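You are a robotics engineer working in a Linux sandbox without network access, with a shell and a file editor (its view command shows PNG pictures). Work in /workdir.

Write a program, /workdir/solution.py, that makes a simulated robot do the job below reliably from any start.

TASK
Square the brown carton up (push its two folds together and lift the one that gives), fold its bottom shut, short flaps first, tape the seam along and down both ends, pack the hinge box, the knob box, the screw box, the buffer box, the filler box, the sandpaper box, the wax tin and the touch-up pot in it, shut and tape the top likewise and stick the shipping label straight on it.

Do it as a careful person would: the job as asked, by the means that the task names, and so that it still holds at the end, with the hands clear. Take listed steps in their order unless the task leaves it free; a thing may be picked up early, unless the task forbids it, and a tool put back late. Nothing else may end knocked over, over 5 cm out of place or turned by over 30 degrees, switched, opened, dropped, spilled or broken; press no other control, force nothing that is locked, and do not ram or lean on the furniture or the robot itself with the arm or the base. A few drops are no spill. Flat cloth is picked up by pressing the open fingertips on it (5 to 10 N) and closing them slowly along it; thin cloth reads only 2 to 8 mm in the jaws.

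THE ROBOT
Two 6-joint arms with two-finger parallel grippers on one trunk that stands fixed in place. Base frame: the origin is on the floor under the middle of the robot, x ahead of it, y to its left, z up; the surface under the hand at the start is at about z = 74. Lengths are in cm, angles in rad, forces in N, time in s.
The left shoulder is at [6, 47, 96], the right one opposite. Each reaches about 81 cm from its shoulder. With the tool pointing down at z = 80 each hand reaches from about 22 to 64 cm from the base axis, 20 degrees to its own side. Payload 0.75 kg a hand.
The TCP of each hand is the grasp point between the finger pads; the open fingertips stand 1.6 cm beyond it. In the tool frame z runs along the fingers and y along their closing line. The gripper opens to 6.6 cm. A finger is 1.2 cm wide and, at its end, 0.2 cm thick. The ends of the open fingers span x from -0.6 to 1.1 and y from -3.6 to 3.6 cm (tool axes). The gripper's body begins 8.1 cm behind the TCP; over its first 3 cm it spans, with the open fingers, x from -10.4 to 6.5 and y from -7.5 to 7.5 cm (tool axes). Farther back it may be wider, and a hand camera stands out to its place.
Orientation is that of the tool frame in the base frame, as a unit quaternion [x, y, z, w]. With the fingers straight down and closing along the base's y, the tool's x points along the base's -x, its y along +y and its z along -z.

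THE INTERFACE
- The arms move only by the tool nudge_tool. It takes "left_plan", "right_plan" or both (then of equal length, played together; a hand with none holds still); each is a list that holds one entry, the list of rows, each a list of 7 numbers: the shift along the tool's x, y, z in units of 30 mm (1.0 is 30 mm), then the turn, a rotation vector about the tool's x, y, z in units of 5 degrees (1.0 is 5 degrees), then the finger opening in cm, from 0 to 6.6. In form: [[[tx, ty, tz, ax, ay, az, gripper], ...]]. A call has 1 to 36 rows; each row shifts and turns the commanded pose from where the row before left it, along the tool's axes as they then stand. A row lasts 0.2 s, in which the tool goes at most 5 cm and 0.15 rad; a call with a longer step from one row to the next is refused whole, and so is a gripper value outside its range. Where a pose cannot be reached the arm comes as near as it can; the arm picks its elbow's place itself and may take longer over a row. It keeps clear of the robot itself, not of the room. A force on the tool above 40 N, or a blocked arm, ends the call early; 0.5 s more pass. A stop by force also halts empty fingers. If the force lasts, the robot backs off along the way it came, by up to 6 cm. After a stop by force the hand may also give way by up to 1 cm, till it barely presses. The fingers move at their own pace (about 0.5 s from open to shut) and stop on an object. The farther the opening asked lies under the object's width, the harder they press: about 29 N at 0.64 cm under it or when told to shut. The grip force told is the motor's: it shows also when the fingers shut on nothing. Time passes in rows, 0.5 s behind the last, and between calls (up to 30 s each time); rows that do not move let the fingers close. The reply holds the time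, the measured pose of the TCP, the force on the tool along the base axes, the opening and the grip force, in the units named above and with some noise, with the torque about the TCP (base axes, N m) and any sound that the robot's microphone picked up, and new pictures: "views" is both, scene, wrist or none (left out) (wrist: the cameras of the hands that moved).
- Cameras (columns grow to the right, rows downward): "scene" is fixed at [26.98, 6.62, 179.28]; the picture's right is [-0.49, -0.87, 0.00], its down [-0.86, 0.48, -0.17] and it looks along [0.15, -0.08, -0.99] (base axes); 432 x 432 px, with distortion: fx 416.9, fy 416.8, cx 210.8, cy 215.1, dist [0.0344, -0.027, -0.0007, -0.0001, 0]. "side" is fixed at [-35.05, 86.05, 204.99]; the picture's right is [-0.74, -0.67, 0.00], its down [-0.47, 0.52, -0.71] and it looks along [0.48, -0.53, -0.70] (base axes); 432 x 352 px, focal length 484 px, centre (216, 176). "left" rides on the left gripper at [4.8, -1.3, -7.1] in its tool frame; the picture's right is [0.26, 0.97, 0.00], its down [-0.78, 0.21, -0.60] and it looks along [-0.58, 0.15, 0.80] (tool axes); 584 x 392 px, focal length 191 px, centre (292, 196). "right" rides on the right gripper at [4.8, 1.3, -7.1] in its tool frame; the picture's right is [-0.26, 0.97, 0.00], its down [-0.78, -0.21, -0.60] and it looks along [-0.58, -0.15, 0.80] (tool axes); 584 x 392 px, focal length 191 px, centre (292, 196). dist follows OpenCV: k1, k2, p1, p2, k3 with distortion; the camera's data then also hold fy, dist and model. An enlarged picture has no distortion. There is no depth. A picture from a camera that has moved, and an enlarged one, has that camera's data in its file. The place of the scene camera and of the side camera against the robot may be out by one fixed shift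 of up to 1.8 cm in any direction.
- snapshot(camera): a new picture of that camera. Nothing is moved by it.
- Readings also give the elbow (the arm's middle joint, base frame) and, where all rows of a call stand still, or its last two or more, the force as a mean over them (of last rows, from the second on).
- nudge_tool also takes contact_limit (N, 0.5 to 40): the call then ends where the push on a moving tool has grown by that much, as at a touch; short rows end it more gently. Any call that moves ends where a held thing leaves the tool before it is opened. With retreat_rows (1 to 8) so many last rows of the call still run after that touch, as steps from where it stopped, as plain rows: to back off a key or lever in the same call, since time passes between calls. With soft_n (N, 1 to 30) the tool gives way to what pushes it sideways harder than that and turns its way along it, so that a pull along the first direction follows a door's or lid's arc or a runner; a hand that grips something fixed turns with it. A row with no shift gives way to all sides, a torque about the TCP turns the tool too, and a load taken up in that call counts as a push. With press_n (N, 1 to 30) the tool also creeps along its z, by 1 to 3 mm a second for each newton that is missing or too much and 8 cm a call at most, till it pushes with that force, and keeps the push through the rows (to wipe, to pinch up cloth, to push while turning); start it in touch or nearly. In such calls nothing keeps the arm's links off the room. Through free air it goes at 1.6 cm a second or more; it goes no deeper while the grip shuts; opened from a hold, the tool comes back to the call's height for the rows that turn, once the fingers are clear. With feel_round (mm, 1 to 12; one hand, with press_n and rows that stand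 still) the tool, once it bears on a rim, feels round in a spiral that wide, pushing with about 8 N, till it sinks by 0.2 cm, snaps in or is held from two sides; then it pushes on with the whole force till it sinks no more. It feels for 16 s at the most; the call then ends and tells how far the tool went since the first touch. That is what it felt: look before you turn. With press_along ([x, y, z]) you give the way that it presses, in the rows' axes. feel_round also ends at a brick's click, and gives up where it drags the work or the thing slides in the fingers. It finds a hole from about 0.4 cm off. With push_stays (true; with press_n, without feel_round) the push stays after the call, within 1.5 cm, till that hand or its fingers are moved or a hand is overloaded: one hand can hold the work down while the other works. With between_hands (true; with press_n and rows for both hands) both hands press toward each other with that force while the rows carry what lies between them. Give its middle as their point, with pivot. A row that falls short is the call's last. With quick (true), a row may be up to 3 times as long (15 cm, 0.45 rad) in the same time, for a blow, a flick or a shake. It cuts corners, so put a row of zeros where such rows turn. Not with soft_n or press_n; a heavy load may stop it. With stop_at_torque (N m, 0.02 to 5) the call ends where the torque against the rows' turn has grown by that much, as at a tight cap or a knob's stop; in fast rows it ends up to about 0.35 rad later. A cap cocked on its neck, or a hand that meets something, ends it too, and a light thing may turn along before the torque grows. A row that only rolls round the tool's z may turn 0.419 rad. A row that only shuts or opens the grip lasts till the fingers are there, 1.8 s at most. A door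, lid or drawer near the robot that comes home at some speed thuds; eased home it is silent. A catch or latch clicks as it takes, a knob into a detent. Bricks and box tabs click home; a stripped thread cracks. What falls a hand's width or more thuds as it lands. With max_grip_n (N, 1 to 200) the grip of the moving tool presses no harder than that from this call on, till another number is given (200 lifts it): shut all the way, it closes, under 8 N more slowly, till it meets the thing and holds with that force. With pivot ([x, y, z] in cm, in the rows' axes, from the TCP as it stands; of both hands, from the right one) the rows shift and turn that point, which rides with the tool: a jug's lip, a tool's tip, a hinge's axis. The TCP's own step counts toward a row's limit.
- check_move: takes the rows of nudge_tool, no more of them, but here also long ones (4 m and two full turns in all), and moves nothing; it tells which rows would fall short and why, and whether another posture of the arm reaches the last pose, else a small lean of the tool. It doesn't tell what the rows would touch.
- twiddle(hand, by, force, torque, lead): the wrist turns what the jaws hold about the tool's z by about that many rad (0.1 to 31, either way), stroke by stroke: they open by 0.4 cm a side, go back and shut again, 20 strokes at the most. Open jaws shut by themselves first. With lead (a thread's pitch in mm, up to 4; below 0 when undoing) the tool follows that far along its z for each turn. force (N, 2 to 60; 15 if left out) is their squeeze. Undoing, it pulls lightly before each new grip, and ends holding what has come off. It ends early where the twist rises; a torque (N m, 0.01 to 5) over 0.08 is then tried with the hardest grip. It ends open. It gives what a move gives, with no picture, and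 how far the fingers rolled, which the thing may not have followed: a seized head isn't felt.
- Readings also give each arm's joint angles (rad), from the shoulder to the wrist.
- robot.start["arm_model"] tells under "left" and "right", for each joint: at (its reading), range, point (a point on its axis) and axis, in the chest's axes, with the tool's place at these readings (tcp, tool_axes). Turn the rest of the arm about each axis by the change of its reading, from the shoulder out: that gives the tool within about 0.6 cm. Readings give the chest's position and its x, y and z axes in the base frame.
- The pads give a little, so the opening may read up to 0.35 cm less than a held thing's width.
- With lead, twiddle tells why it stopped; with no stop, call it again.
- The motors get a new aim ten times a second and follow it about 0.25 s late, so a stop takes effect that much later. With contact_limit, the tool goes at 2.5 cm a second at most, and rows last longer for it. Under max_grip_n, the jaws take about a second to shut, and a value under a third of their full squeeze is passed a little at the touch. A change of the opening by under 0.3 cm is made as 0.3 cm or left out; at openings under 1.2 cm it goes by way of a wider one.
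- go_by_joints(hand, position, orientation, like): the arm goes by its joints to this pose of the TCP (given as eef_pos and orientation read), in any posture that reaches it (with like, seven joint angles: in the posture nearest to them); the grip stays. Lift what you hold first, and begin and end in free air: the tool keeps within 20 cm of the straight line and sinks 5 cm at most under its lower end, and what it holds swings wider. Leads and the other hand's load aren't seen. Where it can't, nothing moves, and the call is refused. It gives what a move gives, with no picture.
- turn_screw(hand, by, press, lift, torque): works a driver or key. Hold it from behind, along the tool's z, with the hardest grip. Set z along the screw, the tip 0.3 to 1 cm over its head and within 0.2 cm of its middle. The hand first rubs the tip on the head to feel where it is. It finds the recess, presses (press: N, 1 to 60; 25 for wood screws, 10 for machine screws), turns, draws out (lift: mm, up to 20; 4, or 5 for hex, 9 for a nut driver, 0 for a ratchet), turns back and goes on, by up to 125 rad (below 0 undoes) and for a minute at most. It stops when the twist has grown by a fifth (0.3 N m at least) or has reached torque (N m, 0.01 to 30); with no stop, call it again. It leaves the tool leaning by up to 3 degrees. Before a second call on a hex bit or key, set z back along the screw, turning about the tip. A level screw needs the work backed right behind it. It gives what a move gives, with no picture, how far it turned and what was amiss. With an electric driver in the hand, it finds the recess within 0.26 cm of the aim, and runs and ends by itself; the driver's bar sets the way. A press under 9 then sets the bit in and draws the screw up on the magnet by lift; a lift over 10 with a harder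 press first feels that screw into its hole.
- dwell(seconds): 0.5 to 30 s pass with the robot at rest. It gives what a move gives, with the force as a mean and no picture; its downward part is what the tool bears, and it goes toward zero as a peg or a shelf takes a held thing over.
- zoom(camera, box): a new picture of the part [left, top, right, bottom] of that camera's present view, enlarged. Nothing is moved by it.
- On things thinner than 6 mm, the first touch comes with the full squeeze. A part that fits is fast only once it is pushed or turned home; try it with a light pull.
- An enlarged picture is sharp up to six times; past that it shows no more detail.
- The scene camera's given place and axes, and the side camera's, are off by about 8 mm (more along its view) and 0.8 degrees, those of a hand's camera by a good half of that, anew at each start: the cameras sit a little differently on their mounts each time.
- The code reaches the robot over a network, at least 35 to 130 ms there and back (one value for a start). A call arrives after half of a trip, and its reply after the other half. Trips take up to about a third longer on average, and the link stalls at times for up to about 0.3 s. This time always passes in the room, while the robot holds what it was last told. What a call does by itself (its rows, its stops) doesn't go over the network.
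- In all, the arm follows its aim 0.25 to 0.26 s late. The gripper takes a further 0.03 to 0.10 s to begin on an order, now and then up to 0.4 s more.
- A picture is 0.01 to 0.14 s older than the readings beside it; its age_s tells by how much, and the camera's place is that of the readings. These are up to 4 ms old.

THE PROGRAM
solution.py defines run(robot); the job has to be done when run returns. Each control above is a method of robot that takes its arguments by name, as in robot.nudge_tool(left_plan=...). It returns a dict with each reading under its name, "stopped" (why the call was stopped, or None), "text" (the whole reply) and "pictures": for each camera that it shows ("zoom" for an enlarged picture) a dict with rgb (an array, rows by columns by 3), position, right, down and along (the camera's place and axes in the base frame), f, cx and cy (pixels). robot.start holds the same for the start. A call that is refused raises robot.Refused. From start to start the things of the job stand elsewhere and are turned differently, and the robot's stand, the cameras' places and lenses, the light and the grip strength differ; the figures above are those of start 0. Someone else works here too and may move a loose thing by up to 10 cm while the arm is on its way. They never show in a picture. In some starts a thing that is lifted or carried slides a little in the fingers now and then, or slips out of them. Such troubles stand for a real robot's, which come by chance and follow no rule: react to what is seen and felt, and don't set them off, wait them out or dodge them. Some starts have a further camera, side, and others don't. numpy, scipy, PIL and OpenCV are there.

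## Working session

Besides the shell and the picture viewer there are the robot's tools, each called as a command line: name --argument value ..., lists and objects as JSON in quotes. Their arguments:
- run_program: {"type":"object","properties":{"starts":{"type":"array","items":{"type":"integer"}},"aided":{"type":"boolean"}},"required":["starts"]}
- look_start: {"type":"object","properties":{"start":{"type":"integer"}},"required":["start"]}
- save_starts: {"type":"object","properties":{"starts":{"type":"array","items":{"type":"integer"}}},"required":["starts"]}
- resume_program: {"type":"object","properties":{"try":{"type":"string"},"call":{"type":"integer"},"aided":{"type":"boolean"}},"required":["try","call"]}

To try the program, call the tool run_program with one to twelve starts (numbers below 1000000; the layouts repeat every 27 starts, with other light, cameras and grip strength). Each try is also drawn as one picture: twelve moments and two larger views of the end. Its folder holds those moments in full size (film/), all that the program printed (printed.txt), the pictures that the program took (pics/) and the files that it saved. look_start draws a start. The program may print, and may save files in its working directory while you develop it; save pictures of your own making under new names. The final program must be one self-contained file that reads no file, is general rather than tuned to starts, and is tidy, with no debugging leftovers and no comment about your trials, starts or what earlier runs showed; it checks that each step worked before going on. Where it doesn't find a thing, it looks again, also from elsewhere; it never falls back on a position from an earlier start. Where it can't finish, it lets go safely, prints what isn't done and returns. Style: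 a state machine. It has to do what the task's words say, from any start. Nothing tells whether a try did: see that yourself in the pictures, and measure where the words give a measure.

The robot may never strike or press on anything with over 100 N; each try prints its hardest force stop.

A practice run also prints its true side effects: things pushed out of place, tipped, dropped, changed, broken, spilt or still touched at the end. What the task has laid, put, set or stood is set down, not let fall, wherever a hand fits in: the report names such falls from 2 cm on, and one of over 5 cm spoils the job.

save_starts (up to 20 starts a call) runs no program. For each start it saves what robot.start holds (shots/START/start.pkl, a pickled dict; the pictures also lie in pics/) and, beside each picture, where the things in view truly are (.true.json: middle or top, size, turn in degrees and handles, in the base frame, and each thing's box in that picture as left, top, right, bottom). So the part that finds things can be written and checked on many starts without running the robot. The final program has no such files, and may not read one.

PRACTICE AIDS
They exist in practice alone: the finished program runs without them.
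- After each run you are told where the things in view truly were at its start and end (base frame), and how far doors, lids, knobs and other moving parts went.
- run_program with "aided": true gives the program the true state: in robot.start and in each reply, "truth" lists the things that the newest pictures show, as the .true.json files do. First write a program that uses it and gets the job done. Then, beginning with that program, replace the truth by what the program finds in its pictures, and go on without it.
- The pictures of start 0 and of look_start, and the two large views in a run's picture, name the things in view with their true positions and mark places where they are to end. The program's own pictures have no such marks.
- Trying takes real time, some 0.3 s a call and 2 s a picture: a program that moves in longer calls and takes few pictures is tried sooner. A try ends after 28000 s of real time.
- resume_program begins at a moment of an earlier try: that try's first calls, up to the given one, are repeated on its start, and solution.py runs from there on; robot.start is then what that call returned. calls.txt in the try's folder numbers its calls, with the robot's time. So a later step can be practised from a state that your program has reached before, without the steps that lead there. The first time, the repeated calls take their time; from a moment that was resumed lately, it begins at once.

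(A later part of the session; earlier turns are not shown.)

```bash
cd /workdir; sed -n 1,6p src/b_shapes.py; sed -n 79,139p src/b_shapes.py; sed -n 1,60p src/d_plan.py; sed -n 120,290p src/d_plan.py
```

```text
# ---------------------------------------------------------------- shapes

LONG, WIDE, HIGH, FLAP = 12.15, 8.65, 5.05, 8.5
LABEL_LONG, LABEL_WIDE, FEEDER_HIGH = 5.7, 3.8, 7.5
def flap_pose(top, end, side, degrees):
    """Frame on the hinge of the flap at an end or a side (-1 or 1): z along the flap, x out of its outer face."""
    hinge = Pose(vec(side * WIDE, end * LONG, 0.3 * abs(side)), rz(heading((side, end))))
    return top @ hinge @ Pose(R=ry(-degrees))


LYING, BOTTOM_UP, UPRIGHT = "lying", "bottom up", "upright"


class Carton:
    """The opened carton. `top` lies in the mouth that is worked on, z out of it, y along the seam, square to
    the long wall at +x. `flaps` are the angles at that mouth: the short ones at -y and +y, the long at -x and +x."""

    def __init__(self, stance, x, y, yaw, shear=0.0, *flaps):
        self.stance, self.shear, self.flaps = stance, shear, tuple(flaps or (0, 0, 0, 0))
        self.values = vec(x, y, yaw, shear, *self.flaps)
        self.depth = 2 * HIGH + FLAP * (stance != UPRIGHT)
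        self.foot = on_table(x, y, yaw)
        self.top = self.foot + EZ * (self.depth + 0.1 * (stance == UPRIGHT))
        if stance == LYING:
            self.top = self.foot @ Pose((-HIGH, 0, WIDE * (2 * cosd(shear) - 1)), ry(-90))

    def folded(self, *flaps):
        return Carton(self.stance, *self.values[:4], *flaps)

    def sheared(self, shear, turned=0):
        """The carton lying on the same spot, sheared so and turned by so much."""
        x, y, _ = self.foot @ vec(0, 2 * WIDE * (sind(self.shear) - sind(shear)), 0)
        return Carton(LYING, x, y, self.values[2] + turned, shear)

    def panels(self):
        """The corners of the four walls and the four flaps."""
        back = np.array([(WIDE, -LONG, 0), (WIDE, LONG, 0)])
        front = back + 2 * WIDE * vec(-cosd(self.shear), sind(self.shear), 0)
        edges = np.array([(front[0], back[0]), (back[1], front[1]), (front[1], front[0]), back])
        along = edges[:, 1] - edges[:, 0]
        inward = np.cross(EZ, along) / np.linalg.norm(along, axis=1, keepdims=True)
        angles = np.array(self.flaps)[:, None]
        hinges = edges + 0.3 * EZ * vec(0, 0, 1, 1)[:, None, None]
        tips = hinges + FLAP * (inward * sind(angles) + EZ * cosd(angles))[:, None]
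        walls = np.concatenate([edges, edges - EZ * self.depth], axis=1)
        return self.top @ np.concatenate([walls, np.concatenate([hinges, tips], axis=1)])

    def shapes(self):
        panels = self.panels()
        return [*panels, *([panels[:2, 2:].reshape(-1, 3)] if self.stance == UPRIGHT else [])]

    def blocks(self):
        return [Block("carton", Pose((b + c) / 2, axes(c - a, b - a)),
                      (np.linalg.norm(b - a) / 2, 0.15, np.linalg.norm(c - a) / 2)) for a, b, c, _ in self.panels()]

    def points(self):
        u, v = np.mgrid[0:1:9j, 0:1:7j].reshape(2, -1, 1)
        return np.vstack([a + u * (b - a) + v * (c - a) for a, b, c, _ in self.panels()])


ROLLER = vec(14.1, -5.15, 0)
ROLL, ROLL_RADIUS = vec(3.85, 0.7, 0), 5.3
GUN_HIGH = 2.9
GUN = np.vstack([drum(ROLL, ROLL_RADIUS, -2.9, 2.5), drum(ROLL, ROLL_RADIUS, -1, 1), drum(ROLLER, 1.2, -2.6, 2.6),
                 [vec(x, -1.7 + y, z) for x in np.arange(-15, -1.5, 1.2) for y in (-1.1, 1.1) for z in (-1.7, 1.7)]])


# ---------------------------------------------------------------- rating ways

BENCH_TOP = Block("bench", Pose((70, 0, TABLE - 4)), (48, 100, 4))
STAND = Block("robot's stand", Pose((0, 0, 70)), (15.5, 70, 13.5))
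SLEEVE = 3.2 * np.vstack([np.eye(3), -np.eye(3)])
PLENTY = 4.0


def clearance(points, obstacles):
    """The least distance of the points from the obstacles, PLENTY at most."""
    low, high, least = points.min(axis=0) - PLENTY, points.max(axis=0) + PLENTY, PLENTY
    for obstacle in obstacles:
        if (obstacle.low < high).all() and (obstacle.high > low).all():
            near = points[((points > obstacle.low - least) & (points < obstacle.high + least)).all(axis=1)]
            least = max(-1, min(least, obstacle.distance(near).min(initial=PLENTY)))
    return least


def arm_points(hand, q, opening, load=None):
    elbow, wrist, tool = chain(hand, q)
    forearm = (np.linspace(elbow, wrist, 9)[:, None] + SLEEVE).reshape(-1, 3)
    return np.vstack([tool @ hull(opening), forearm, *([] if load is None else [tool @ load])])


def arm_blocks(arm):
    elbow, wrist, tool = chain(arm.hand, arm.q)
    parts = [fingers(arm.grip), *BODY.values(), *([] if arm.load is None else [arm.load])]
    forearm = Block("other arm", Pose((elbow + wrist) / 2, axes(wrist - elbow, EZ + 0.1 * EX)), (3.5, 3.5, FOREARM / 2))
    return [forearm] + [Block.around("other arm", tool, part) for part in parts]


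def ease(q):
    """Degrees left before the arm is at a limit, stretched, folded or straight in its wrist."""
    return min(slack(q), abs(q[4]) - 12, 165 - q[2], q[2] - 36)


def soft(share):
    """A merit that is full at 1 and falls steeply under 0.3."""
    return min(share, 1) - 4 * max(0.3 - share, 0)


def rate(hand, poses, opening=0, obstacles=(), posture=0, enough=1.5):
    """The merit of a row of tool poses, 2 at best and under 0 if the arm or the room hardly allow them."""
    path = [postures(hand, poses[0])[0][posture]]
    for pose in poses[1:]:
        path.append(inverse(hand, pose, path[-1]))
    least = min(map(ease, path))
    if least < -3:
        return 5 * least / 8 - 6
    room = min(clearance(arm_points(hand, q, opening), obstacles) for q in path) if obstacles else PLENTY
    merits = soft(least / 8), soft(room / enough)
    return sum(merits) if min(merits) > 0 else min(merits) + min(max(merits), 0)


def best_of(options, merit):
    """The highest merit among the options, and that option."""
    return max(((merit(*option), option) for option in options), key=lambda pair: pair[0])

def stance(x, y, z, head, pitch, roll=0):
    return tip_at((x, y, z), rz(head) @ ry(-pitch) @ DOWN @ rz(roll))


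SURVEY = [(stance(31, 15, 103, -30, -5), stance(31, -15, 103, 30, -5)),
          (stance(34, 32, 106, 5, 0), stance(36, -42, 102, -10, 0)),
          (stance(47, 28, 106, -70, 35, -45), stance(48, -36, 104, 80, 35, 50)),
          (stance(55, 17, 99, -10, 18), stance(58, -26, 99, 10, 18)),
          (stance(44, 13, 95, 25, 8), stance(44, -14, 95, -25, 8)),
          (stance(30, 14, 92, -15, 50), stance(30, -14, 92, 15, 50)),
          (stance(24, 20, 112, 25, 30, 40), stance(24, -20, 112, -25, 30, -40)),
          (stance(38, 11, 110, -75, 30), stance(38, -11, 110, 75, 30))]
PARKED = {hand: stance(28, -33 * side, 110, 50 * side, 0) for hand, side in SIDE.items()}
LENS, CLEAR_VIEW = vec(4.8, 0, -7.1), 9


def vantage(arm, target, eyes, obstacles):
    """The merit and pose of the best way to have the target in clear view from one of these places."""
    def pose(eye, roll):
        R = axes(target - eye, shoulder(arm.hand) - eye - 20 * EZ) @ rz(roll) @ ry(CLEAR_VIEW)
        return Pose(eye - R @ LENS, R)

    def merit(eye, roll):
        change = np.abs(postures(arm.hand, pose(eye, roll))[0][0] - arm.q).max()
        return rate(arm.hand, [pose(eye, roll)], OPEN, obstacles, enough=PLENTY) - change / 400

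    value, option = best_of(product(eyes, range(-90, 91, 30)), merit)
    return value, pose(*option)


def eyes_above(hand, target, distance):
    home = heading(shoulder(hand) - target)
    return [target + rz(home + aside) @ ry(lean) @ EZ * distance for lean in (10, 30, 50) for aside in (-40, 0, 40)]


# ---------------------------------------------------------------- squaring and standing up

class Squaring:
    """The left fingers stop fold A while the right ones lead fold C up and over. A flat carton (`start` 0) is
    squeezed and lifted by shut fingers; one that gapes is taken in the open fork and bent far past square.
    On the way it is drawn `pull` toward the robot and pushed `shift` to the right."""

    def __init__(self, blank, start, pull, shift, x=0.0):
        self.blank, self.start, self.pull, self.shift, self.x = blank, start, pull, shift, x
        self.stopped, self.last = (90, 142) if start else (105, 105)
        self.stop_style, self.lead_style = (28, 28, 0), (4.0 if start else 0, 20, 0)
        self.squeeze = 3.0

    def frame(self, angle):
        pulled, shifted = (ramp(angle, self.start, 75),) * 2 if self.start else (ramp(angle, 2, 9), ramp(angle, 25, 100))
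        return self.blank @ Pose((-self.pull * pulled, -self.shift * shifted, 0))

    def carton(self, angle, reached=0):
        frame = self.frame(max(angle, reached))
        return Carton(LYING, *(frame @ vec(0, -2 * WIDE * cosd(angle), 0))[:2], heading(frame.R[:, 0]), 90 - angle)

    def stop(self, angle, out=0.0):
        least, most, pitch = self.stop_style
        R = ry(-pitch) @ rx(-np.clip(angle - 43, least, most)) @ DOWN
        _, y, z = (tip_at((0, 0, 0), R) @ hull(0)).T
        inside = (-y - z / np.tan(np.radians(max(angle, 20))))[z < 2 * WIDE * sind(max(angle, 20))].max()
        press = 0.4 if self.start else self.squeeze / 3
        return self.frame(angle) @ tip_at((self.x, FOLD_A + max(inside - 0.2, 0) + (out or -press), -0.6), R)

    def lead(self, angle, out=0.0, reached=0):
        gap, tilt, pitch = self.lead_style
        ridge = vec(self.x, HINGE_B - 17 * cosd(angle), 0.3 + 17 * sind(angle))
        if self.start:
            tilt = np.interp(angle, (40, 90, 150), (30 + tilt, 30, 10))
            inner = gap / cosd(tilt) if angle + tilt < 90 else gap * (cosd(tilt) + sind(tilt) * cosd(angle) / sind(angle))
            R = ry(-pitch) @ rx(tilt) @ DOWN
            tip = ridge + vec(0, inner, np.interp(angle, (45, 80, 110, 140), (0, -1, -1, -0.3))) - R[:, 1] * gap / 2
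        else:
            R = ry(-pitch) @ rx(np.interp(angle, (0, 9, 105), (tilt, 20, -14))) @ DOWN
            press = np.interp(angle, (15, 30, 48), (self.squeeze * 2 / 3, 0.7, 0))
            tip = ridge + rx(-0.35 * angle) @ vec(0, -out or press, -np.interp(angle, (0, 6, 45), (0.9, 0.7, 2)))
        return self.frame(max(angle, reached)) @ tip_at(tip, R)

    def angles(self, last, step):
        return np.linspace(self.start, last, int((last - self.start) / step) + 2)

    def stop_way(self):
        beside = self.stop(self.start, 1.3)
        return [beside + 7 * EZ, beside, *map(self.stop, self.angles(self.stopped, 16))]

    def lead_way(self):
        beside = self.lead(self.start).ahead(-1.5) if self.start else self.lead(0, 1.5)
        above = beside.ahead(-3) + 3 * EZ if self.start else beside + 7 * EZ
        return [above, beside, *map(self.lead, self.angles(self.last, 20))]

    def sweep(self):
        angles = np.r_[self.angles(self.last + 3, 10), [] if self.start else [self.last]]
        return np.vstack([self.carton(a).points() for a in angles[angles > 8]] + [self.carton(40, self.last).points()])

    def choose_styles(self, obstacles):
        def left(*style):
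            self.stop_style = style
            return rate(LEFT, self.stop_way(), 0, obstacles, enough=1.2) + (style[0] + style[1]) / 200 - style[2] / 100

        def right(*style):
            self.lead_style = style
            return rate(RIGHT, self.lead_way(), style[0], obstacles, enough=1.2) + style[1] / 25 - style[2] / 100 - 0.8

        a, self.stop_style = best_of([(least, most, pitch) for least, most in ((26, 40), (26, 26), (14, 36), (14, 20), (4, 20))
                                      for pitch in (0, 15)], left)
        b, self.lead_style = best_of(product(self.lead_style[:1], (20, 14, 9), (0, 12, 24, 34)), right)
        return min(a, b) + (a + b) / 4


def plan_squaring(blank, start, obstacles):
    """The merit and the plan; the carton should come to lie where both arms work well."""
    def place(pull, shift):
        plan = Squaring(blank, start, pull, shift)
        x, y, _ = plan.frame(plan.last).p
        return 1.5 * soft(clearance(plan.sweep(), obstacles) / 1.5) - abs(x - 40) / 25 - abs(y + 10) / 25 - pull / 12 - shift / 60

    options = product((0,), range(0, 10, 3)) if start else product((0, 3, 6, 9), range(0, 22, 3))
    places = sorted(((place(*option), option) for option in options), reverse=True)[:4]
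    plans = [(merit, Squaring(blank, start, *option, x)) for merit, option in places for x in (0, -3.3, 3.3)]
    return max(((merit + plan.choose_styles(obstacles) - abs(plan.x) / 20, plan) for merit, plan in plans), key=lambda pair: pair[0])


def end_tool(hand, tilt):
    """The tool closing across the seam, tilted from straight down to point away from this hand's end."""
    return axes((0, SIDE[hand] * sind(tilt), -cosd(tilt)), (0, -SIDE[hand], 0))


class Standing:
    """The left hand pinches the upper long flap of the lying carton and stands the carton on its other flaps."""

    MIDDLE = Pose((0, 0, -HIGH))

    def __init__(self, carton, goal, swing, lift, early):
        self.carton, self.goal, self.lift, self.early = carton, goal, lift, early
        self.pinch = Pose((WIDE, 1, 7.4), end_tool(LEFT, swing))
        bend = flap_pose(Pose(), 0, 1, -12) @ flap_pose(Pose(), 0, 1, 0).inv()
        self.pinch, self.held = Pose(self.pinch.p, bend.R @ self.pinch.R), bend @ self.pinch

    def approach(self):
        grasp = self.carton.top @ self.pinch
        return [grasp + self.carton.foot.R @ vec(-4.5, 2.5, 0.4), grasp]

    def tops(self):
        first, last = self.carton.top @ self.MIDDLE + self.lift * EZ, self.goal.top @ self.MIDDLE + 5 * EZ
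        return [Pose(first.toward(last, min(1, part * self.early)).p, first.toward(last, part).R) @ self.MIDDLE.inv()
                for part in np.linspace(0, 1, 11)]

    def carry(self):
        return [top @ self.held for top in self.tops()]

    def merit(self, obstacles):
        body = self.carton.top.inv() @ self.carton.points()
        room = min(clearance(top @ body, obstacles) for top in self.tops())
        return min(rate(LEFT, [*self.approach(), *self.carry(), self.goal.top @ self.pinch], 4, obstacles), 2 * soft(room / 2.5))


def plan_standing(carton, work, obstacles):
    def plan(swing, lift, early, yaw):
        return Standing(carton, Carton(BOTTOM_UP, *work.p[:2], yaw), swing, lift, early)

    merit, option = best_of(product((35, 25, 45, 55), (10, 13), (1, 2.5), (45, 35)),
                            lambda *o: plan(*o).merit(obstacles) - abs(o[0] - 35) / 100 - o[1] / 100 - o[2] / 50 + o[3] / 100)
    return merit, plan(*option)


# ---------------------------------------------------------------- flaps and tape

SHORT_ARC = [(6 * sind(a) - 0.3 * cosd(a), 6 * cosd(a) + 0.2 * sind(a)) for a in range(0, 61, 10)] + \
            [(5.3, 2), (5.3, 1), (5.2, 0), (4.8, -1), (4.3, -2.5), (3.6, -4)]
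```

```bash
cd /workdir; sed -n 1,341p src/e_job.py
```

```text
# ---------------------------------------------------------------- hands and eyes

FOUND = 0.35


class Worker:
    """Knows what stands where, looks again when needed, and moves the arms clear of it all."""

    def __init__(self, robot):
        self.robot, self.motion = robot, Motion(robot)
        self.arms = self.motion.arms
        self.blank, self.gun, self.label, self.items = Blank(), Gun(), Label(), make_items()
        self.on_bench = [self.blank, self.gun, self.label, *self.items.values()]
        self.packed = {}
        self.carton = self.clutter = None

    def obstacles(self, *without):
        things = [thing for thing in (*self.on_bench, self.carton) if thing is not None and thing not in without]
        blocks = [STAND, self.clutter] + [block for thing in things for block in thing.blocks()]
        if self.carton not in without:
            blocks += [Block.around(name, self.carton.foot @ pose, self.items[name].shapes[0] * vec(0.6, 0.4, 0.7))
                       for name, pose in self.packed.items()]
        return blocks

    def go(self, **options):
        stopped = self.motion.move(**options)
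        if stopped:
            raise Trouble(stopped)

    def push(self, speed=1.0, **options):
        self.go(speed=speed, free=False, **options)

    def jaws(self, **openings):
        if self.motion.jaws(rows=4, **openings):
            self.motion.jaws(rows=3, **openings)

    def travel(self, hand, pose, grip=None, posture=0):
        """Goes to the pose by a free way."""
        arm, other = self.arms[hand], self.arms[LEFT if hand == RIGHT else RIGHT]
        arm.grip = arm.grip if grip is None else grip
        path = route(arm, postures(hand, pose)[0][posture], self.obstacles() + arm_blocks(other) + [BENCH_TOP])
        stopped = self.motion.trace({hand: path}, free=arm.load is None)
        if stopped:
            raise Trouble(stopped)

    def park(self, *hands):
        for hand in hands:
            if self.arms[hand].goal.gap(PARKED[hand])[0] > 1:
                self.travel(hand, PARKED[hand], OPEN)

    def see(self, *hands):
        """New views of these hands' cameras; follows up loose things that have left their places."""
        views = [View(self.arms[hand], self.robot.snapshot(camera=hand)["pictures"][hand]) for hand in hands]
        for thing in self.on_bench:
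            middle = thing.pose @ (thing.mark + patch(-1, 1, -1, 1))
            if any((view.colour_at(middle) == BENCH).mean() > 0.7 for view in views):
                self.search(thing, views, thing.pose.p)
        return views

    def look_at(self, hand, target, eyes):
        other = self.arms[LEFT if hand == RIGHT else RIGHT]
        merit, pose = vantage(self.arms[hand], target, eyes, self.obstacles() + arm_blocks(other) + [BENCH_TOP])
        if merit < 0:
            return []
        self.travel(hand, pose, OPEN)
        return self.see(hand)

    def search(self, thing, views, near=None):
        others = [other for other in self.on_bench if other.pose and other not in (thing, self.blank) and thing is not self.blank]
        pose, match = find_thing(views, thing, others, near)
        if match > FOUND:
            thing.pose = pose
        return match > FOUND

    def follow(self, thing, views):
        """Measures the thing anew in these views; tells whether they show it near its place."""
        pose, match = refit(views, thing)
        if match > FOUND + 0.1 and pose.gap(thing.pose)[0] < 2.5:
            thing.pose = pose
            return True
        return self.search(thing, views, thing.pose.p)

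    def locate(self, thing, views=()):
        """Finds the thing: in these views, else from above its last place, else all over the bench."""
        views = list(views)
        if views and self.follow(thing, views):
            return
        free = [hand for hand in SIDE if self.arms[hand].load is None]
        target = thing.pose @ thing.mark
        for hand in sorted(free, key=lambda hand: np.linalg.norm(shoulder(hand) - target)):
            views += self.look_at(hand, target, eyes_above(hand, target, 32))
            self.park(hand)
            if self.follow(thing, views):
                return
        for hand, x, y in product(free, (35, 55), (35, 10, -15)):
            target = vec(x, -y * SIDE[hand], TABLE)
            views += self.look_at(hand, target, eyes_above(hand, target, 34))
            if y == -15:
                self.park(hand)
        if not self.search(thing, views):
            raise Trouble(f"the {thing.name} is nowhere to be seen")

    def view_carton(self, hands, leans):
        target = self.carton.points().mean(axis=0)
        views = []
        for hand, lean in product(hands, leans):
            home = heading(shoulder(hand) - target)
            views += self.look_at(hand, target, [target + rz(home + aside) @ ry(lean) @ EZ * distance
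                                                 for aside in (-25, 0, 25) for distance in (34, 38)])
        return views

    def measure_carton(self, *guesses, hands=tuple(SIDE), loose=(12, 12, 12, 12)):
        """Looks at the carton, which should be about like one of the guesses."""
        self.carton = guesses[0]
        views = self.view_carton(hands, (28, 52))
        found, match = fit_carton(views, guesses, loose)
        if match < 0.6:
            views += self.view_carton(hands, (40, 65))
            around = [Carton(guess.stance, *(guess.values + vec(dx, dy, turn_, 0, 0, 0, 0, 0))) for guess in guesses[:1]
                      for dx, dy in ((0, 0), (7, 0), (0, 7), (-7, 0), (0, -7)) for turn_ in (-25, 25)]
            found, match = fit_carton(views, [*guesses, *around], loose)
        if match < 0.5:
            raise Trouble("the carton does not look as it should")
        self.carton = found
        return views

    def holds(self, hand, least, most):
        return least < self.arms[hand].opening < most


# ---------------------------------------------------------------- the job

class Job(Worker):
    """The state machine: each state is a method that does one step, checks it and names the next state."""

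    def __init__(self, robot):
        super().__init__(robot)
        self.work = self.packing = self.gun_home = self.hanging = self.taken = None
        self.filled, self.moved = set(), set()
        self.pinching = False
        self.undone = ["squaring the carton", "shutting the bottom", "taping the bottom", "turning the carton over",
                       "packing", "shutting the top", "taping the top", "labelling"]

    def tick(self, step):
        step = step.format("top" if self.carton.stance == UPRIGHT else "bottom")
        if step in self.undone:
            self.undone.remove(step)

    def survey(self):
        """Calibrates the arms by their cameras and finds everything on the bench."""
        views = []
        for rise, aside in ((0, 0), (4, 10), (8, -10)):
            for poses in SURVEY:
                goals = {hand: postures(hand, Pose(pose.p + rise * EZ, rz(aside * SIDE[hand]) @ pose.R))[0][0]
                         for hand, pose in zip(SIDE, poses)}
                self.motion.swing(**goals, views="wrist")
                views += [View(arm, self.motion.reply["pictures"][hand]) for hand, arm in self.arms.items()]
            calibration = Calibration(views)
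            missing = [thing.name for thing in self.on_bench if not self.search(thing, views)]
            if calibration.agreeing > 300 and not missing:
                calibration.lower(np.median([seeming_rise(views, item) for item in self.items.values()]))
                missing = [thing.name for thing in self.on_bench if not self.follow(thing, views)]
                if not missing:
                    break
        else:
            raise Trouble("the cameras do not show " + (", ".join(missing) or "enough"))
        self.clutter = Clutter(views, self.on_bench)
        self.choose_workplace()
        return "clear"

    def choose_workplace(self):
        """The carton is taped and packed where both arms reach best, as far as the bench's edge allows."""
        edge = 35 - self.clutter.margin(np.array([(35, -6, TABLE)]))[0]
        ahead = np.clip(edge - 23.5, 0, 3)
        self.work, self.packing = on_table(35.3 + ahead, -8, 55), on_table(33 + ahead, -5, 8)
        self.gun_home = self.gun.pose

    def clear(self):
        """Sets aside the goods that lie where the carton will stand or where it is to be squared."""
        self.make_room()
        for _ in range(3):
            merit, plan = plan_squaring(self.blank.pose, 0, self.obstacles(self.blank))
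            swept = np.vstack([plan.sweep(), *(pose @ hull(0) for pose in plan.stop_way())])
            room, name = min((clearance(swept, item.blocks()), item.name) for item in self.items.values())
            if room > 0.5:
                break
            self.set_aside([self.items[name]], swept[swept[:, 2] < TABLE + 6])
        return "open_up"

    def make_room(self):
        busy = needed_room(self.work, self.packing)
        for _ in range(10):
            blocking = [item for item in self.items.values() if item in self.on_bench and clearance(busy, item.blocks()) < 0.9]
            if not blocking:
                return
            self.set_aside(blocking)

    def set_aside(self, items, *busy):
        """Moves the one of these items that is best to take to a free place."""
        busy = np.vstack([needed_room(self.work, self.packing), *busy, self.gun_home @ patch(-22, 12, -12, 9),
                          self.label.pose @ patch(-20, 0, -7, 7)])
        if self.blank in self.on_bench:
            busy = np.vstack([busy, self.blank.pose @ patch(-16, 16, FOLD_C - 8, FOLD_A + 4)])
        plans = [(plan_setting_aside(item, busy, self.clutter, self.obstacles(item)), item) for item in items]
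        (_, pick, place), item = max(plans, key=lambda plan: plan[0][0])
        if pick is None:
            raise Trouble(f"there is no way to set the {item.name} aside")
        if self.pick(item, *pick):
            self.put_down(item, pick.hand, place @ item_grip(item, pick.pitch), place)
            return item

    def pick(self, item, hand, pitch, yaw, lean):
        """Takes the item up; tells False if it is not where the plan had it."""
        arm, grip, planned = self.arms[hand], item_grip(item, pitch, yaw, lean), item.pose
        self.park(LEFT if hand == RIGHT else RIGHT)
        self.travel(hand, item.pose @ grip + HOVER * EZ, wide_for(item, 2.2 + abs(wrap(yaw, 90)) / 20 * (not item.round)))
        self.motion.settle(hand)
        self.locate(item, self.see(hand))
        if item.round:
            item.pose = Pose(item.pose.p, planned.R)
        cm, degrees = item.pose.gap(planned)
        if cm > 1.5 or degrees > 10 or arm.goal.gap(planned @ grip + HOVER * EZ)[0] > 1:
            return False
        grasp = item.pose @ grip
        self.go(**{hand: [grasp + 4.5 * EZ, grasp]}, speed=1.3)
        self.motion.settle(hand, tries=1)
        self.jaws(**{hand: 0})
        if not self.holds(hand, item.width - 0.9, max(item.width, item.length if item.length < 6 else 0) + 0.6):
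            raise Trouble(f"the fingers missed the {item.name}")
        self.on_bench.remove(item)
        self.taken = item, hand, grasp
        arm.load = item_grip(item, pitch).inv() @ item.shapes[0]
        self.push(**{hand: grasp + HOVER * EZ}, speed=1.5)
        return True

    def let_go(self, item, hand, spare):
        if not self.holds(hand, item.width - 1.2, OPEN):
            raise Trouble(f"the {item.name} slipped out")
        self.arms[hand].load = self.taken = None
        self.jaws(**{hand: wide_for(item, spare)})

    def put_down(self, item, hand, release, place):
        self.travel(hand, release + HOVER * EZ)
        self.motion.settle(hand)
        self.push(**{hand: release + 0.1 * EZ}, speed=1.2)
        self.let_go(item, hand, 2.2)
        item.pose = place
        self.on_bench.append(item)
        self.push(**{hand: release + HOVER * EZ}, speed=2)
        self.locate(item, self.see(hand))

    def meet_folds(self, plan):
        self.travel(RIGHT, plan.lead_way()[0], plan.lead_style[0])
        self.travel(LEFT, plan.stop_way()[0], 0)
        self.motion.settle(LEFT, RIGHT)

    def open_up(self):
        """Pushes the flat carton's two folds together and lifts the right one, till the carton stays agape."""
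        planned = self.blank.pose
        plan = plan_squaring(planned, 0, self.obstacles(self.blank))[1]
        self.meet_folds(plan)
        self.locate(self.blank, self.see(LEFT, RIGHT))
        if max(self.blank.pose.gap(planned)[0] - 1.5, self.blank.pose.gap(planned)[1] - 4) > 0:
            return "clear"
        plan.blank = self.blank.pose
        beside = {LEFT: plan.stop_way()[1], RIGHT: plan.lead_way()[1]}
        self.push(**{hand: [pose + 2 * EZ, pose] for hand, pose in beside.items()}, speed=1.2)
        self.push(left=plan.stop(0), right=plan.lead(0), speed=0.5)
        plan.squeeze += np.clip((24 - self.squeeze()) / 8, -0.6, 1)
        self.on_bench.remove(self.blank)
        self.carton = plan.carton(42, plan.last)
        for angles in (np.r_[0, 0, 1:9, 9:18:3], np.arange(18, plan.last + 1, 3)):
            self.push(left=list(map(plan.stop, angles)), right=list(map(plan.lead, angles)), speed=1.5)
        self.robot.dwell(seconds=3)
        back = [plan.lead(angle, 0, plan.last) for angle in np.linspace(plan.last, 45, 13)]
        self.push(right=[*back, back[-1] + plan.blank.R @ vec(0, -3, 1), back[-1] + plan.blank.R @ vec(0, -4, 9)], speed=1.5)
        self.push(left=self.arms[LEFT].goal + 8 * EZ, speed=2)
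        return "assess"

    def square(self):
        """Takes the raised fold in the open right fingers and bends the carton so far past square that it stays square."""
        angle = 90 - self.carton.shear
        plan = plan_squaring(self.carton.foot @ Pose((0, 2 * WIDE * cosd(angle), 0)), angle, self.obstacles(self.carton))[1]
        self.meet_folds(plan)
        self.push(left=plan.stop_way()[1], right=plan.lead_way()[1], speed=1.5)
        angles = plan.angles(plan.stopped, 4)
        self.carton = plan.carton(85, plan.last)
        self.push(left=list(map(plan.stop, angles)), right=list(map(plan.lead, angles)), speed=1.2)
        self.push(left=[self.arms[LEFT].goal + plan.blank.R @ way for way in (vec(0, 0.5, 3), vec(0, 3, 9))], speed=2)
        self.park(LEFT)
        self.push(right=list(map(plan.lead, np.linspace(plan.stopped, plan.last, 12))), speed=1.5)
        self.robot.dwell(seconds=6)
        self.push(right=[*map(plan.lead, np.linspace(plan.last, 86, 12)), plan.lead(86).ahead(-7)], speed=1.5)
        return "assess"

    def assess(self):
        """Finds out how the carton lies or stands before its bottom is shut."""
        last = self.carton or Squaring(self.blank.pose, 0, 0, 0).carton(45)
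        self.carton = last
        views = self.view_carton(SIDE, (28, 52))
        turns = (0,) if last.stance == LYING else range(-45, 136, 45)
        fits = [fit_carton(views, [last.sheared(shear, by) for by in turns for shear in (last.shear, 10, 45, 80)], (0, 0, 0, 0))]
        if last.stance == BOTTOM_UP:
            fits.append(fit_carton(views, [last, last.folded(80, 80, 0, 0)]))
        self.carton, match = max(fits, key=lambda one: one[1])
        self.pinching = False
        if match < 0.5:
            raise Trouble("the carton does not look as it should")
        if self.carton.stance == BOTTOM_UP:
            return "fold_short"
        angle = 90 - self.carton.shear
        if angle > 68:
            self.tick("squaring the carton")
            return "stand"
        if angle > 22:
            return "square"
        self.blank.pose, self.carton = self.carton.foot @ Pose((0, 2 * WIDE * cosd(angle), 0)), None
        self.on_bench.append(self.blank)
        raise Trouble("the carton fell flat again")

    def stand(self):
        """Stands the carton bottom up; the left hand keeps hold of its flap."""
        self.make_room()
        self.park(RIGHT)
        plan = plan_standing(self.carton, self.work, self.obstacles(self.carton))[1]
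        near, grasp = plan.approach()
        self.travel(LEFT, near, 4)
        self.motion.settle(LEFT)
        self.go(left=grasp, speed=1.5)
        self.jaws(left=0)
        self.carton = plan.goal
        carry = plan.carry()
        self.push(left=carry[0], speed=1.5)
        self.push(left=carry[1:], speed=2, spin=5)
        self.push(left=[plan.goal.top @ plan.held, plan.goal.top @ plan.pinch])
        self.pinching = True
        self.measure_carton(Carton(BOTTOM_UP, *plan.goal.values[:3], plan.carton.shear), hands=[RIGHT])
        return "fold_short"
```

```bash
cd /workdir; sed -n 342,660p src/e_job.py
```

```text
    def clamp_short_flaps(self, *hands):
        """Folds these hands' short flaps in and shuts the fingers over flap and wall."""
        carton = self.carton
        for hand in hands:
            self.travel(hand, short_pusher(carton, hand, -3, 15), 6.4)
        self.go(**{hand: short_pusher(carton, hand, -2.5, 6) for hand in hands})
        self.push(**{hand: [short_pusher(carton, hand, *step, squared=ramp(k, 0, 6) * (hand == RIGHT))
                            for k, step in enumerate(SHORT_ARC)] for hand in hands})
        for hand in hands:
            self.arms[hand].grip = 4.5
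        self.push(**{hand: short_pusher(carton, hand, 2.6, -4.3, 4.5, hand == RIGHT) for hand in hands})
        self.jaws(**dict.fromkeys(hands, 0))

    def fold_short(self):
        """Folds both short flaps far in and, holding by them, moves the carton to where it is taped."""
        if self.pinching:
            self.clamp_short_flaps(RIGHT)
            self.jaws(left=3)
            self.pinching = False
            self.push(left=self.arms[LEFT].goal.ahead(-6), speed=2)
            self.measure_carton(Carton(BOTTOM_UP, *self.carton.values[:3], 2, 170, 0, 0, 0), hands=[LEFT], loose=(0, 12, 12, 12))
            self.clamp_short_flaps(LEFT)
        else:
            self.clamp_short_flaps(LEFT, RIGHT)
        stance, first = self.carton.stance, self.carton.top
        self.carton = goal = Carton(stance, *self.work.p[:2], heading(self.work.R[:, 0]), 0, 85, 85, 0, 0)
        lift = 0.8 * EZ * (stance == BOTTOM_UP)
        tops = [first.toward(goal.top, part) + lift * (part < 1) for part in np.linspace(0.1, 1, 10)]
        self.push(**{hand: [top @ first.inv() @ arm.goal for top in tops] for hand, arm in self.arms.items()}, spin=3)
        self.robot.dwell(seconds=15 if stance == UPRIGHT else 4)
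        self.jaws(left=5, right=5)
        self.push(**{hand: [arm.goal + 4 * EZ, arm.goal + goal.top.R @ vec(0, -3 * SIDE[hand], 15)]
                     for hand, arm in self.arms.items()}, speed=2)
        self.measure_carton(goal, goal.folded(20, 85, 0, 0), goal.folded(85, 20, 0, 0))
        if min(self.carton.flaps[:2]) < 45:
            raise Trouble("a short flap sprang back")
        return "fold_long"

    def fold_long(self):
        """Creases both long flaps over the short ones."""
        top = self.carton.top
        first = dict(zip((RIGHT, LEFT), np.clip(self.carton.flaps[2:], -15, 40)))
        for hand in SIDE:
            self.travel(hand, long_pusher(top, hand, first[hand], 3, shift=(0, -9 * SIDE[hand], 5)), 6.4)
        self.go(**{hand: long_pusher(top, hand, first[hand], 1.5) for hand in SIDE})
        self.push(**{hand: [long_pusher(top, hand, angle) for angle in np.linspace(first[hand], 95, 8)] for hand in SIDE}, speed=1.2)
        self.robot.dwell(seconds=10)
        self.push(**{hand: [*(long_pusher(top, hand, angle) for angle in (75, 60, 45)),
                            long_pusher(top, hand, 40, 1, shift=(0, -7 * SIDE[hand], 5))] for hand in SIDE}, speed=2)
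        self.measure_carton(self.carton.folded(88, 88, 50, 50), loose=(0, 0, 12, 12))
        if min(self.carton.flaps[2:]) < 33:
            raise Trouble("a long flap sprang back")
        self.tick("shutting the {}")
        return "fetch_gun"

    def fetch_gun(self):
        """Takes the tape gun by its handle; it swings in the fingers till it hangs against them."""
        arm, planned = self.arms[RIGHT], self.gun.pose
        grip = plan_gun_grip(planned, self.obstacles(self.gun))[1]
        self.travel(RIGHT, planned @ grip + 13 * EZ, 5)
        self.locate(self.gun, self.see(RIGHT))
        if max(self.gun.pose.gap(planned)[0] - 2, self.gun.pose.gap(planned)[1] - 8) > 0:
            return "fetch_gun"
        grasp = self.gun.pose @ grip
        self.travel(RIGHT, grasp + 6 * EZ, 5)
        self.motion.settle(RIGHT)
        self.go(right=grasp, speed=1.2)
        self.jaws(right=0)
        if not self.holds(RIGHT, 1.6, 3):
            raise Trouble("the fingers missed the tape gun")
        self.on_bench.remove(self.gun)
        self.taken = self.gun, RIGHT, self.gun_home @ grip
        arm.load = GUN_HANGING.inv() @ GUN
        self.push(right=[grasp + self.gun.pose.R @ vec(-4, 0, up) for up in (12, 18)], speed=1.2)
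        self.travel(RIGHT, gun_at(self.carton.top, -18, -3 * (self.carton.stance == BOTTOM_UP), -25) @ GUN_HANGING)
        self.motion.settle(RIGHT)
        self.hanging = self.measure_gun()
        return "tape"

    def measure_gun(self):
        tool = self.arms[RIGHT].pose
        target = tool @ GUN_HANGING.inv() @ ROLL
        views = self.see(RIGHT) + self.look_at(LEFT, target, [target + self.carton.top.R @ vec(x, 30, z) for x in (0, 10) for z in (8, 16)])
        hanging, match = fit_hanging_gun(views, self.gun, tool, GUN_HANGING)
        if match < FOUND or hanging.gap(GUN_HANGING)[1] > 20:
            raise Trouble("the tape gun does not hang right")
        return hanging

    def tape(self):
        """Rolls the tape up one end wall, along the seam and down the other; each length is heard to leave the roll."""
        top, left, heard = self.carton.top, self.arms[LEFT], self.motion.heard
        heard.clear()

        def roll(*way, speed=0.8):
            self.push(right=[gun_at(top, *step) @ self.hanging for step in way], speed=speed, spin=5)

        def stick(count, y, z, lean, normal, depth):
            for more, along in ((0, 0), (0.4, 0), (0.8, 0), (0.8, 0.9), (0.8, -0.9), (1.3, 0), (1.8, 0)):
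                roll((*(vec(y, z) - vec(*normal) * (depth + more) + vec(normal[1], -normal[0]) * along), lean))
                if heard["rip"] >= count:
                    return depth + more
            raise Trouble("the tape does not stick")

        self.travel(LEFT, seam_holder(top, 10), OPEN)
        self.push(left=seam_holder(top, -1.8))
        lean = plan_tape_start(top, self.obstacles(self.carton))
        roll((-17, -2, lean), (-15.3, -4, lean), speed=2)
        depth = stick(1, -13.6, -4, lean, (-1, 0), 0.9)
        roll((-14, -3, lean), (-14, -0.7, lean))
        stick(2, -13.6, -0.7, lean, (-1, 0), depth)
        roll((-14.5, 0, lean + 5), (-14.5, 3.3, -20), (-10.8, 3.3, -15), speed=1.4)
        depth = 1.2
        for k in range(TAPE_CELLS - 4):
            if k == 5:
                self.go(left=[left.goal + 5 * EZ, left.goal + top.R @ vec(3, 2, 7), long_pusher(top, LEFT, 90, 3, 3)])
                self.push(left=long_pusher(top, LEFT, 90, -2.8, 3))
            depth = stick(3 + k, -10.8 + 2.7 * k, 1.5, -15 + 0.47 * k * k, (0, 1), depth)
        roll((11.5, 2.5, 25), (15, 2.5, 50), (14.7, -0.7, 58), speed=1.4)
        depth = stick(TAPE_CELLS - 1, 13.6, -0.7, 58, (1, 0), 1.3)
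        roll((13.8, -1, 58), (13.8, -3.6, 58))
        depth = stick(TAPE_CELLS, 13.6, -3.6, 58, (1, 0), depth)
        for lean in (45, 38, 30, 22):
            roll((13.6 - depth, -3.8, lean))
            if heard["snap"]:
                break
        else:
            raise Trouble("the tape does not tear off")
        roll((16, -4, lean), (16, 4, 20), speed=1.5)
        self.carton = self.carton.folded(90, 90, 90, 90)
        self.tick("taping the {}")
        self.push(left=[left.goal + 5 * EZ, left.goal + vec(-3, 16, 14)], right=[gun_at(top, 8, 6, 10) @ self.hanging], speed=3)
        return "return_gun"

    def return_gun(self):
        """Lays the gun back; it turns level again as it comes down."""
        self.park(LEFT)
        grasp = self.taken[2]
        self.travel(RIGHT, grasp + 17 * EZ)
        self.push(right=[grasp + 11.5 * EZ, grasp])
        self.arms[RIGHT].load = self.taken = None
        self.jaws(right=5)
        self.gun.pose = self.gun_home
        self.on_bench.append(self.gun)
        self.push(right=grasp + 13 * EZ, speed=2.5)
        self.locate(self.gun, self.see(RIGHT))
        return "check_seam"

    def check_seam(self):
        self.measure_carton(self.carton.folded(90, 90, 88, 88), self.carton.folded(90, 90, 50, 50), loose=(0, 0, 12, 12))
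        if min(self.carton.flaps[2:]) < 62:
            raise Trouble("the seam is open")
        self.carton = self.carton.folded(90, 90, 90, 90)
        return "turn_over" if self.carton.stance == BOTTOM_UP else "take_label"

    def turn_over(self):
        """Squeezes the carton between both hands, turns it upright and sets it down for packing."""
        self.make_room()
        left, right = self.arms.values()
        bottom, goal, middle, out = self.carton.top @ Pose(R=ry(180)), self.packing, Pose((0, 0, 6.5)), -0.9

        def carry(*steps, **options):
            nonlocal out
            way = [squeezers(pose, out, *style) for pose, *style in steps]
            self.push(**{hand: [poses[hand] for poses in way] for hand in SIDE}, **options)
            out += np.clip((self.squeeze() - 22) / 25, -0.4, 0.4)

        for hand, pose in squeezers(bottom, 4, 1).items():
            self.travel(hand, pose + 8 * EZ, 5)
        self.go(**squeezers(bottom, 1.8, 1))
        self.motion.settle(LEFT, RIGHT)
        for _ in range(2):
            carry((bottom, 1), speed=0.8)
        lifted = bottom @ middle + 1.8 * EZ
        swung = Pose((*goal.p[:2], lifted.p[2]), goal.R @ ry(180))
        high = Pose((*goal.p[:2], TABLE + 20), swung.R)
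        carry((lifted @ middle.inv(), 1))
        for parts in np.linspace(0.1, 1, 10).reshape(2, -1):
            carry(*[(lifted.toward(swung, part) @ middle.inv(), 1 - part) for part in parts], speed=1.5, spin=5)
        carry((high @ middle.inv(),), speed=1.5)
        self.carton = Carton(UPRIGHT, *goal.p[:2], heading(goal.R[:, 0]))
        for angles in np.arange(10, 181, 10).reshape(2, -1):
            carry(*[(high @ Pose(R=ry(angle)) @ middle.inv(),) for angle in angles], speed=3)
        carry((goal + 6.5 * EZ,), speed=1.5)
        for parts in np.linspace(1 / 6, 1, 6).reshape(2, -1):
            carry(*[(goal + (6.5 - 4.5 * part) * EZ, 0, part) for part in parts], speed=1.5, spin=4)
        sag = (left.pose.p - left.goal.p + right.pose.p - right.goal.p) / 2
        carry((goal + (0.3 * EZ - sag), 0, 1), speed=0.8)
        self.push(**squeezers(goal, 1.8, 0, 1), speed=0.8)
        self.go(**squeezers(goal + 12 * EZ, 7, 0, 1))
        self.measure_carton(self.carton)
        self.tick("turning the carton over")
        return "pack"

    def squeeze(self):
        left, right = self.arms.values()
        return (left.force - right.force) @ unit(left.tip - right.tip) / 2

    def free_places(self, item):
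        """The slots left for the item, each with its place in the carton; the last flat item goes on the hinge box."""
        for slot in SLOTS[item.name]:
            if slot == ON_TOP and len(self.packed) == len(self.items) - 1 and slot not in self.filled:
                x, y, _ = np.clip(self.packed["hinge box"].p, (2, -1.5, 0), (4.2, 1.5, 0))
                yield slot, (x - 0.5, y, FLOOR + self.items["hinge box"].height)
            elif slot != ON_TOP and slot not in self.filled:
                yield slot, (slot[0], slot[1] * (11.1 - item.length / 2), FLOOR)

    def pack(self):
        """Packs the next item that can be taken well: the flat ones go under the short flaps, the tall ones between."""
        waiting = [self.items[name] for name in SLOTS if name not in self.packed]
        if not waiting:
            self.tick("packing")
            self.measure_carton(self.carton)
            return "fold_short"
        plans = []
        for item in waiting:
            obstacles, places = self.obstacles(item), list(self.free_places(item))
            picks = places and pick_options(item, obstacles)
            plans += [(*plan_packing(item, picks, self.carton.foot, place, obstacles), item, slot, place) for slot, place in places]
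            if any(plan[0] > 2.5 for plan in plans):
                break
        merit, pick, style, item, slot, place = max(plans, key=lambda plan: plan[0])
        fresh = {plan[3] for plan in plans} - self.moved
        if merit < 0.5 and fresh or pick is None:
            self.moved.add(self.set_aside(fresh or waiting))
        elif self.pick(item, *pick):
            self.stow(item, pick, place, style)
            self.filled.add(slot)
        return "pack"

    def stow(self, item, pick, place, style):
        hand, foot = pick.hand, self.carton.foot
        over, inside, release = way_into(foot, hand, place, in_slot(foot, item, place, *style) @ item_grip(item, pick.pitch))
        self.travel(hand, over)
        self.push(**{hand: inside}, speed=2)
        self.motion.settle(hand)
        self.push(**{hand: release + 0.3 * EZ}, speed=1.2)
        self.let_go(item, hand, 1.2)
        item.pose = foot @ Pose(place, rz(90))
        self.packed[item.name] = foot.inv() @ item.pose
        self.push(**{hand: [inside, over]}, speed=2)
        self.check_stowed(item, hand)

    def check_stowed(self, item, hand):
        pose, match = refit(self.see(hand), item)
        if match > FOUND:
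            self.packed[item.name] = self.carton.foot.inv() @ pose

    def take_label(self):
        """Pinches the label's free end and lifts it off the feeder."""
        self.park(LEFT)
        target = self.label.pose @ self.label.mark
        self.locate(self.label, self.look_at(RIGHT, target, eyes_above(RIGHT, target, 20)))
        feeder = self.label.blocks()[:1]
        self.swing, pitch = plan_label(self.label.pose, self.carton.top, self.obstacles(self.label, self.carton) + feeder,
                                       self.carton.blocks())[1]
        sheet = self.label.pose + FEEDER_HIGH * EZ
        pinch, back = label_tool(sheet, self.swing, pitch), sheet.R @ rz(self.swing) @ -EX
        self.travel(RIGHT, pinch + 3.5 * back + 6 * EZ, 2.5, 1)
        self.go(right=pinch + 3.5 * back, speed=2)
        self.motion.settle(RIGHT)
        self.go(right=pinch, speed=1)
        self.jaws(right=0)
        self.push(right=pinch + 1.5 * EZ, speed=0.6)
        self.push(right=[pinch + back + 5 * EZ, pinch + 4 * back + 12 * EZ], speed=1.2)
        self.label.look = look_of([])
        return "lay_label"

    def lay_label(self):
        """Lowers the label's drooping far end onto the top, lays the rest after it and draws the fingers off."""
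        sheet = label_place(self.carton.top)

        def tool(*step):
            return label_tool(sheet, self.swing, *step)

        self.push(right=tool(15, 12, 1.2), speed=2)
        self.motion.settle(RIGHT)
        self.see(RIGHT)
        self.push(right=[tool(*step) for step in LABEL_WAY[:2]], speed=1.2)
        self.push(right=[tool(*step) for step in LABEL_WAY[2:]], speed=0.6, spin=3)
        self.arms[RIGHT].grip = 1.4
        self.motion.move(right=[tool(25, 1.1)] * 3, free=False)
        self.push(right=tool(25, 1.1, -2), speed=0.5)
        self.push(right=[tool(25, 2.5, -6), tool(25, 10, -8)], speed=1.5)
        return "press_label"

    def press_label(self):
        """Presses the label down from end to end and looks that it lies straight."""
        top = self.carton.top
        sheet = self.find_laid_label()
        self.park(LEFT)
        dabs = [sheet @ tip_at((x, 0, 0), axes(-EZ, sheet.R.T @ top.R @ -EX)) for x in (4, 0, -4)]
        self.travel(RIGHT, dabs[0] + 5 * EZ, 2.6)
        for dab in dabs:
            self.go(right=dab + 1.5 * EZ, speed=2)
            self.push(right=[dab + -1.1 * EZ] * 3, speed=0.8)
            self.push(right=dab + 1.5 * EZ)
        self.go(right=dabs[-1] + 8 * EZ)
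        if abs(wrap(heading((top.inv() @ self.find_laid_label()).R[:, 1]), 90)) > 10:
            raise Trouble("the label lies askew")
        self.tick("labelling")
        return "finish"

    def find_laid_label(self):
        top = self.carton.top
        self.label.pose, feeder = label_place(top) + -FEEDER_HIGH * EZ, self.label.pose
        target = top @ vec(3, 0, 0)
        laid, self.label.pose = self.label.pose, feeder
        views = self.look_at(LEFT, target, eyes_above(LEFT, target, 26))
        seen = Label()
        seen.pose = laid
        pose, match = refit(views, seen)
        if match < FOUND:
            raise Trouble("the label is not on the carton")
        return pose + FEEDER_HIGH * EZ

    def finish(self):
        self.park(RIGHT, LEFT)
        return "done"
```

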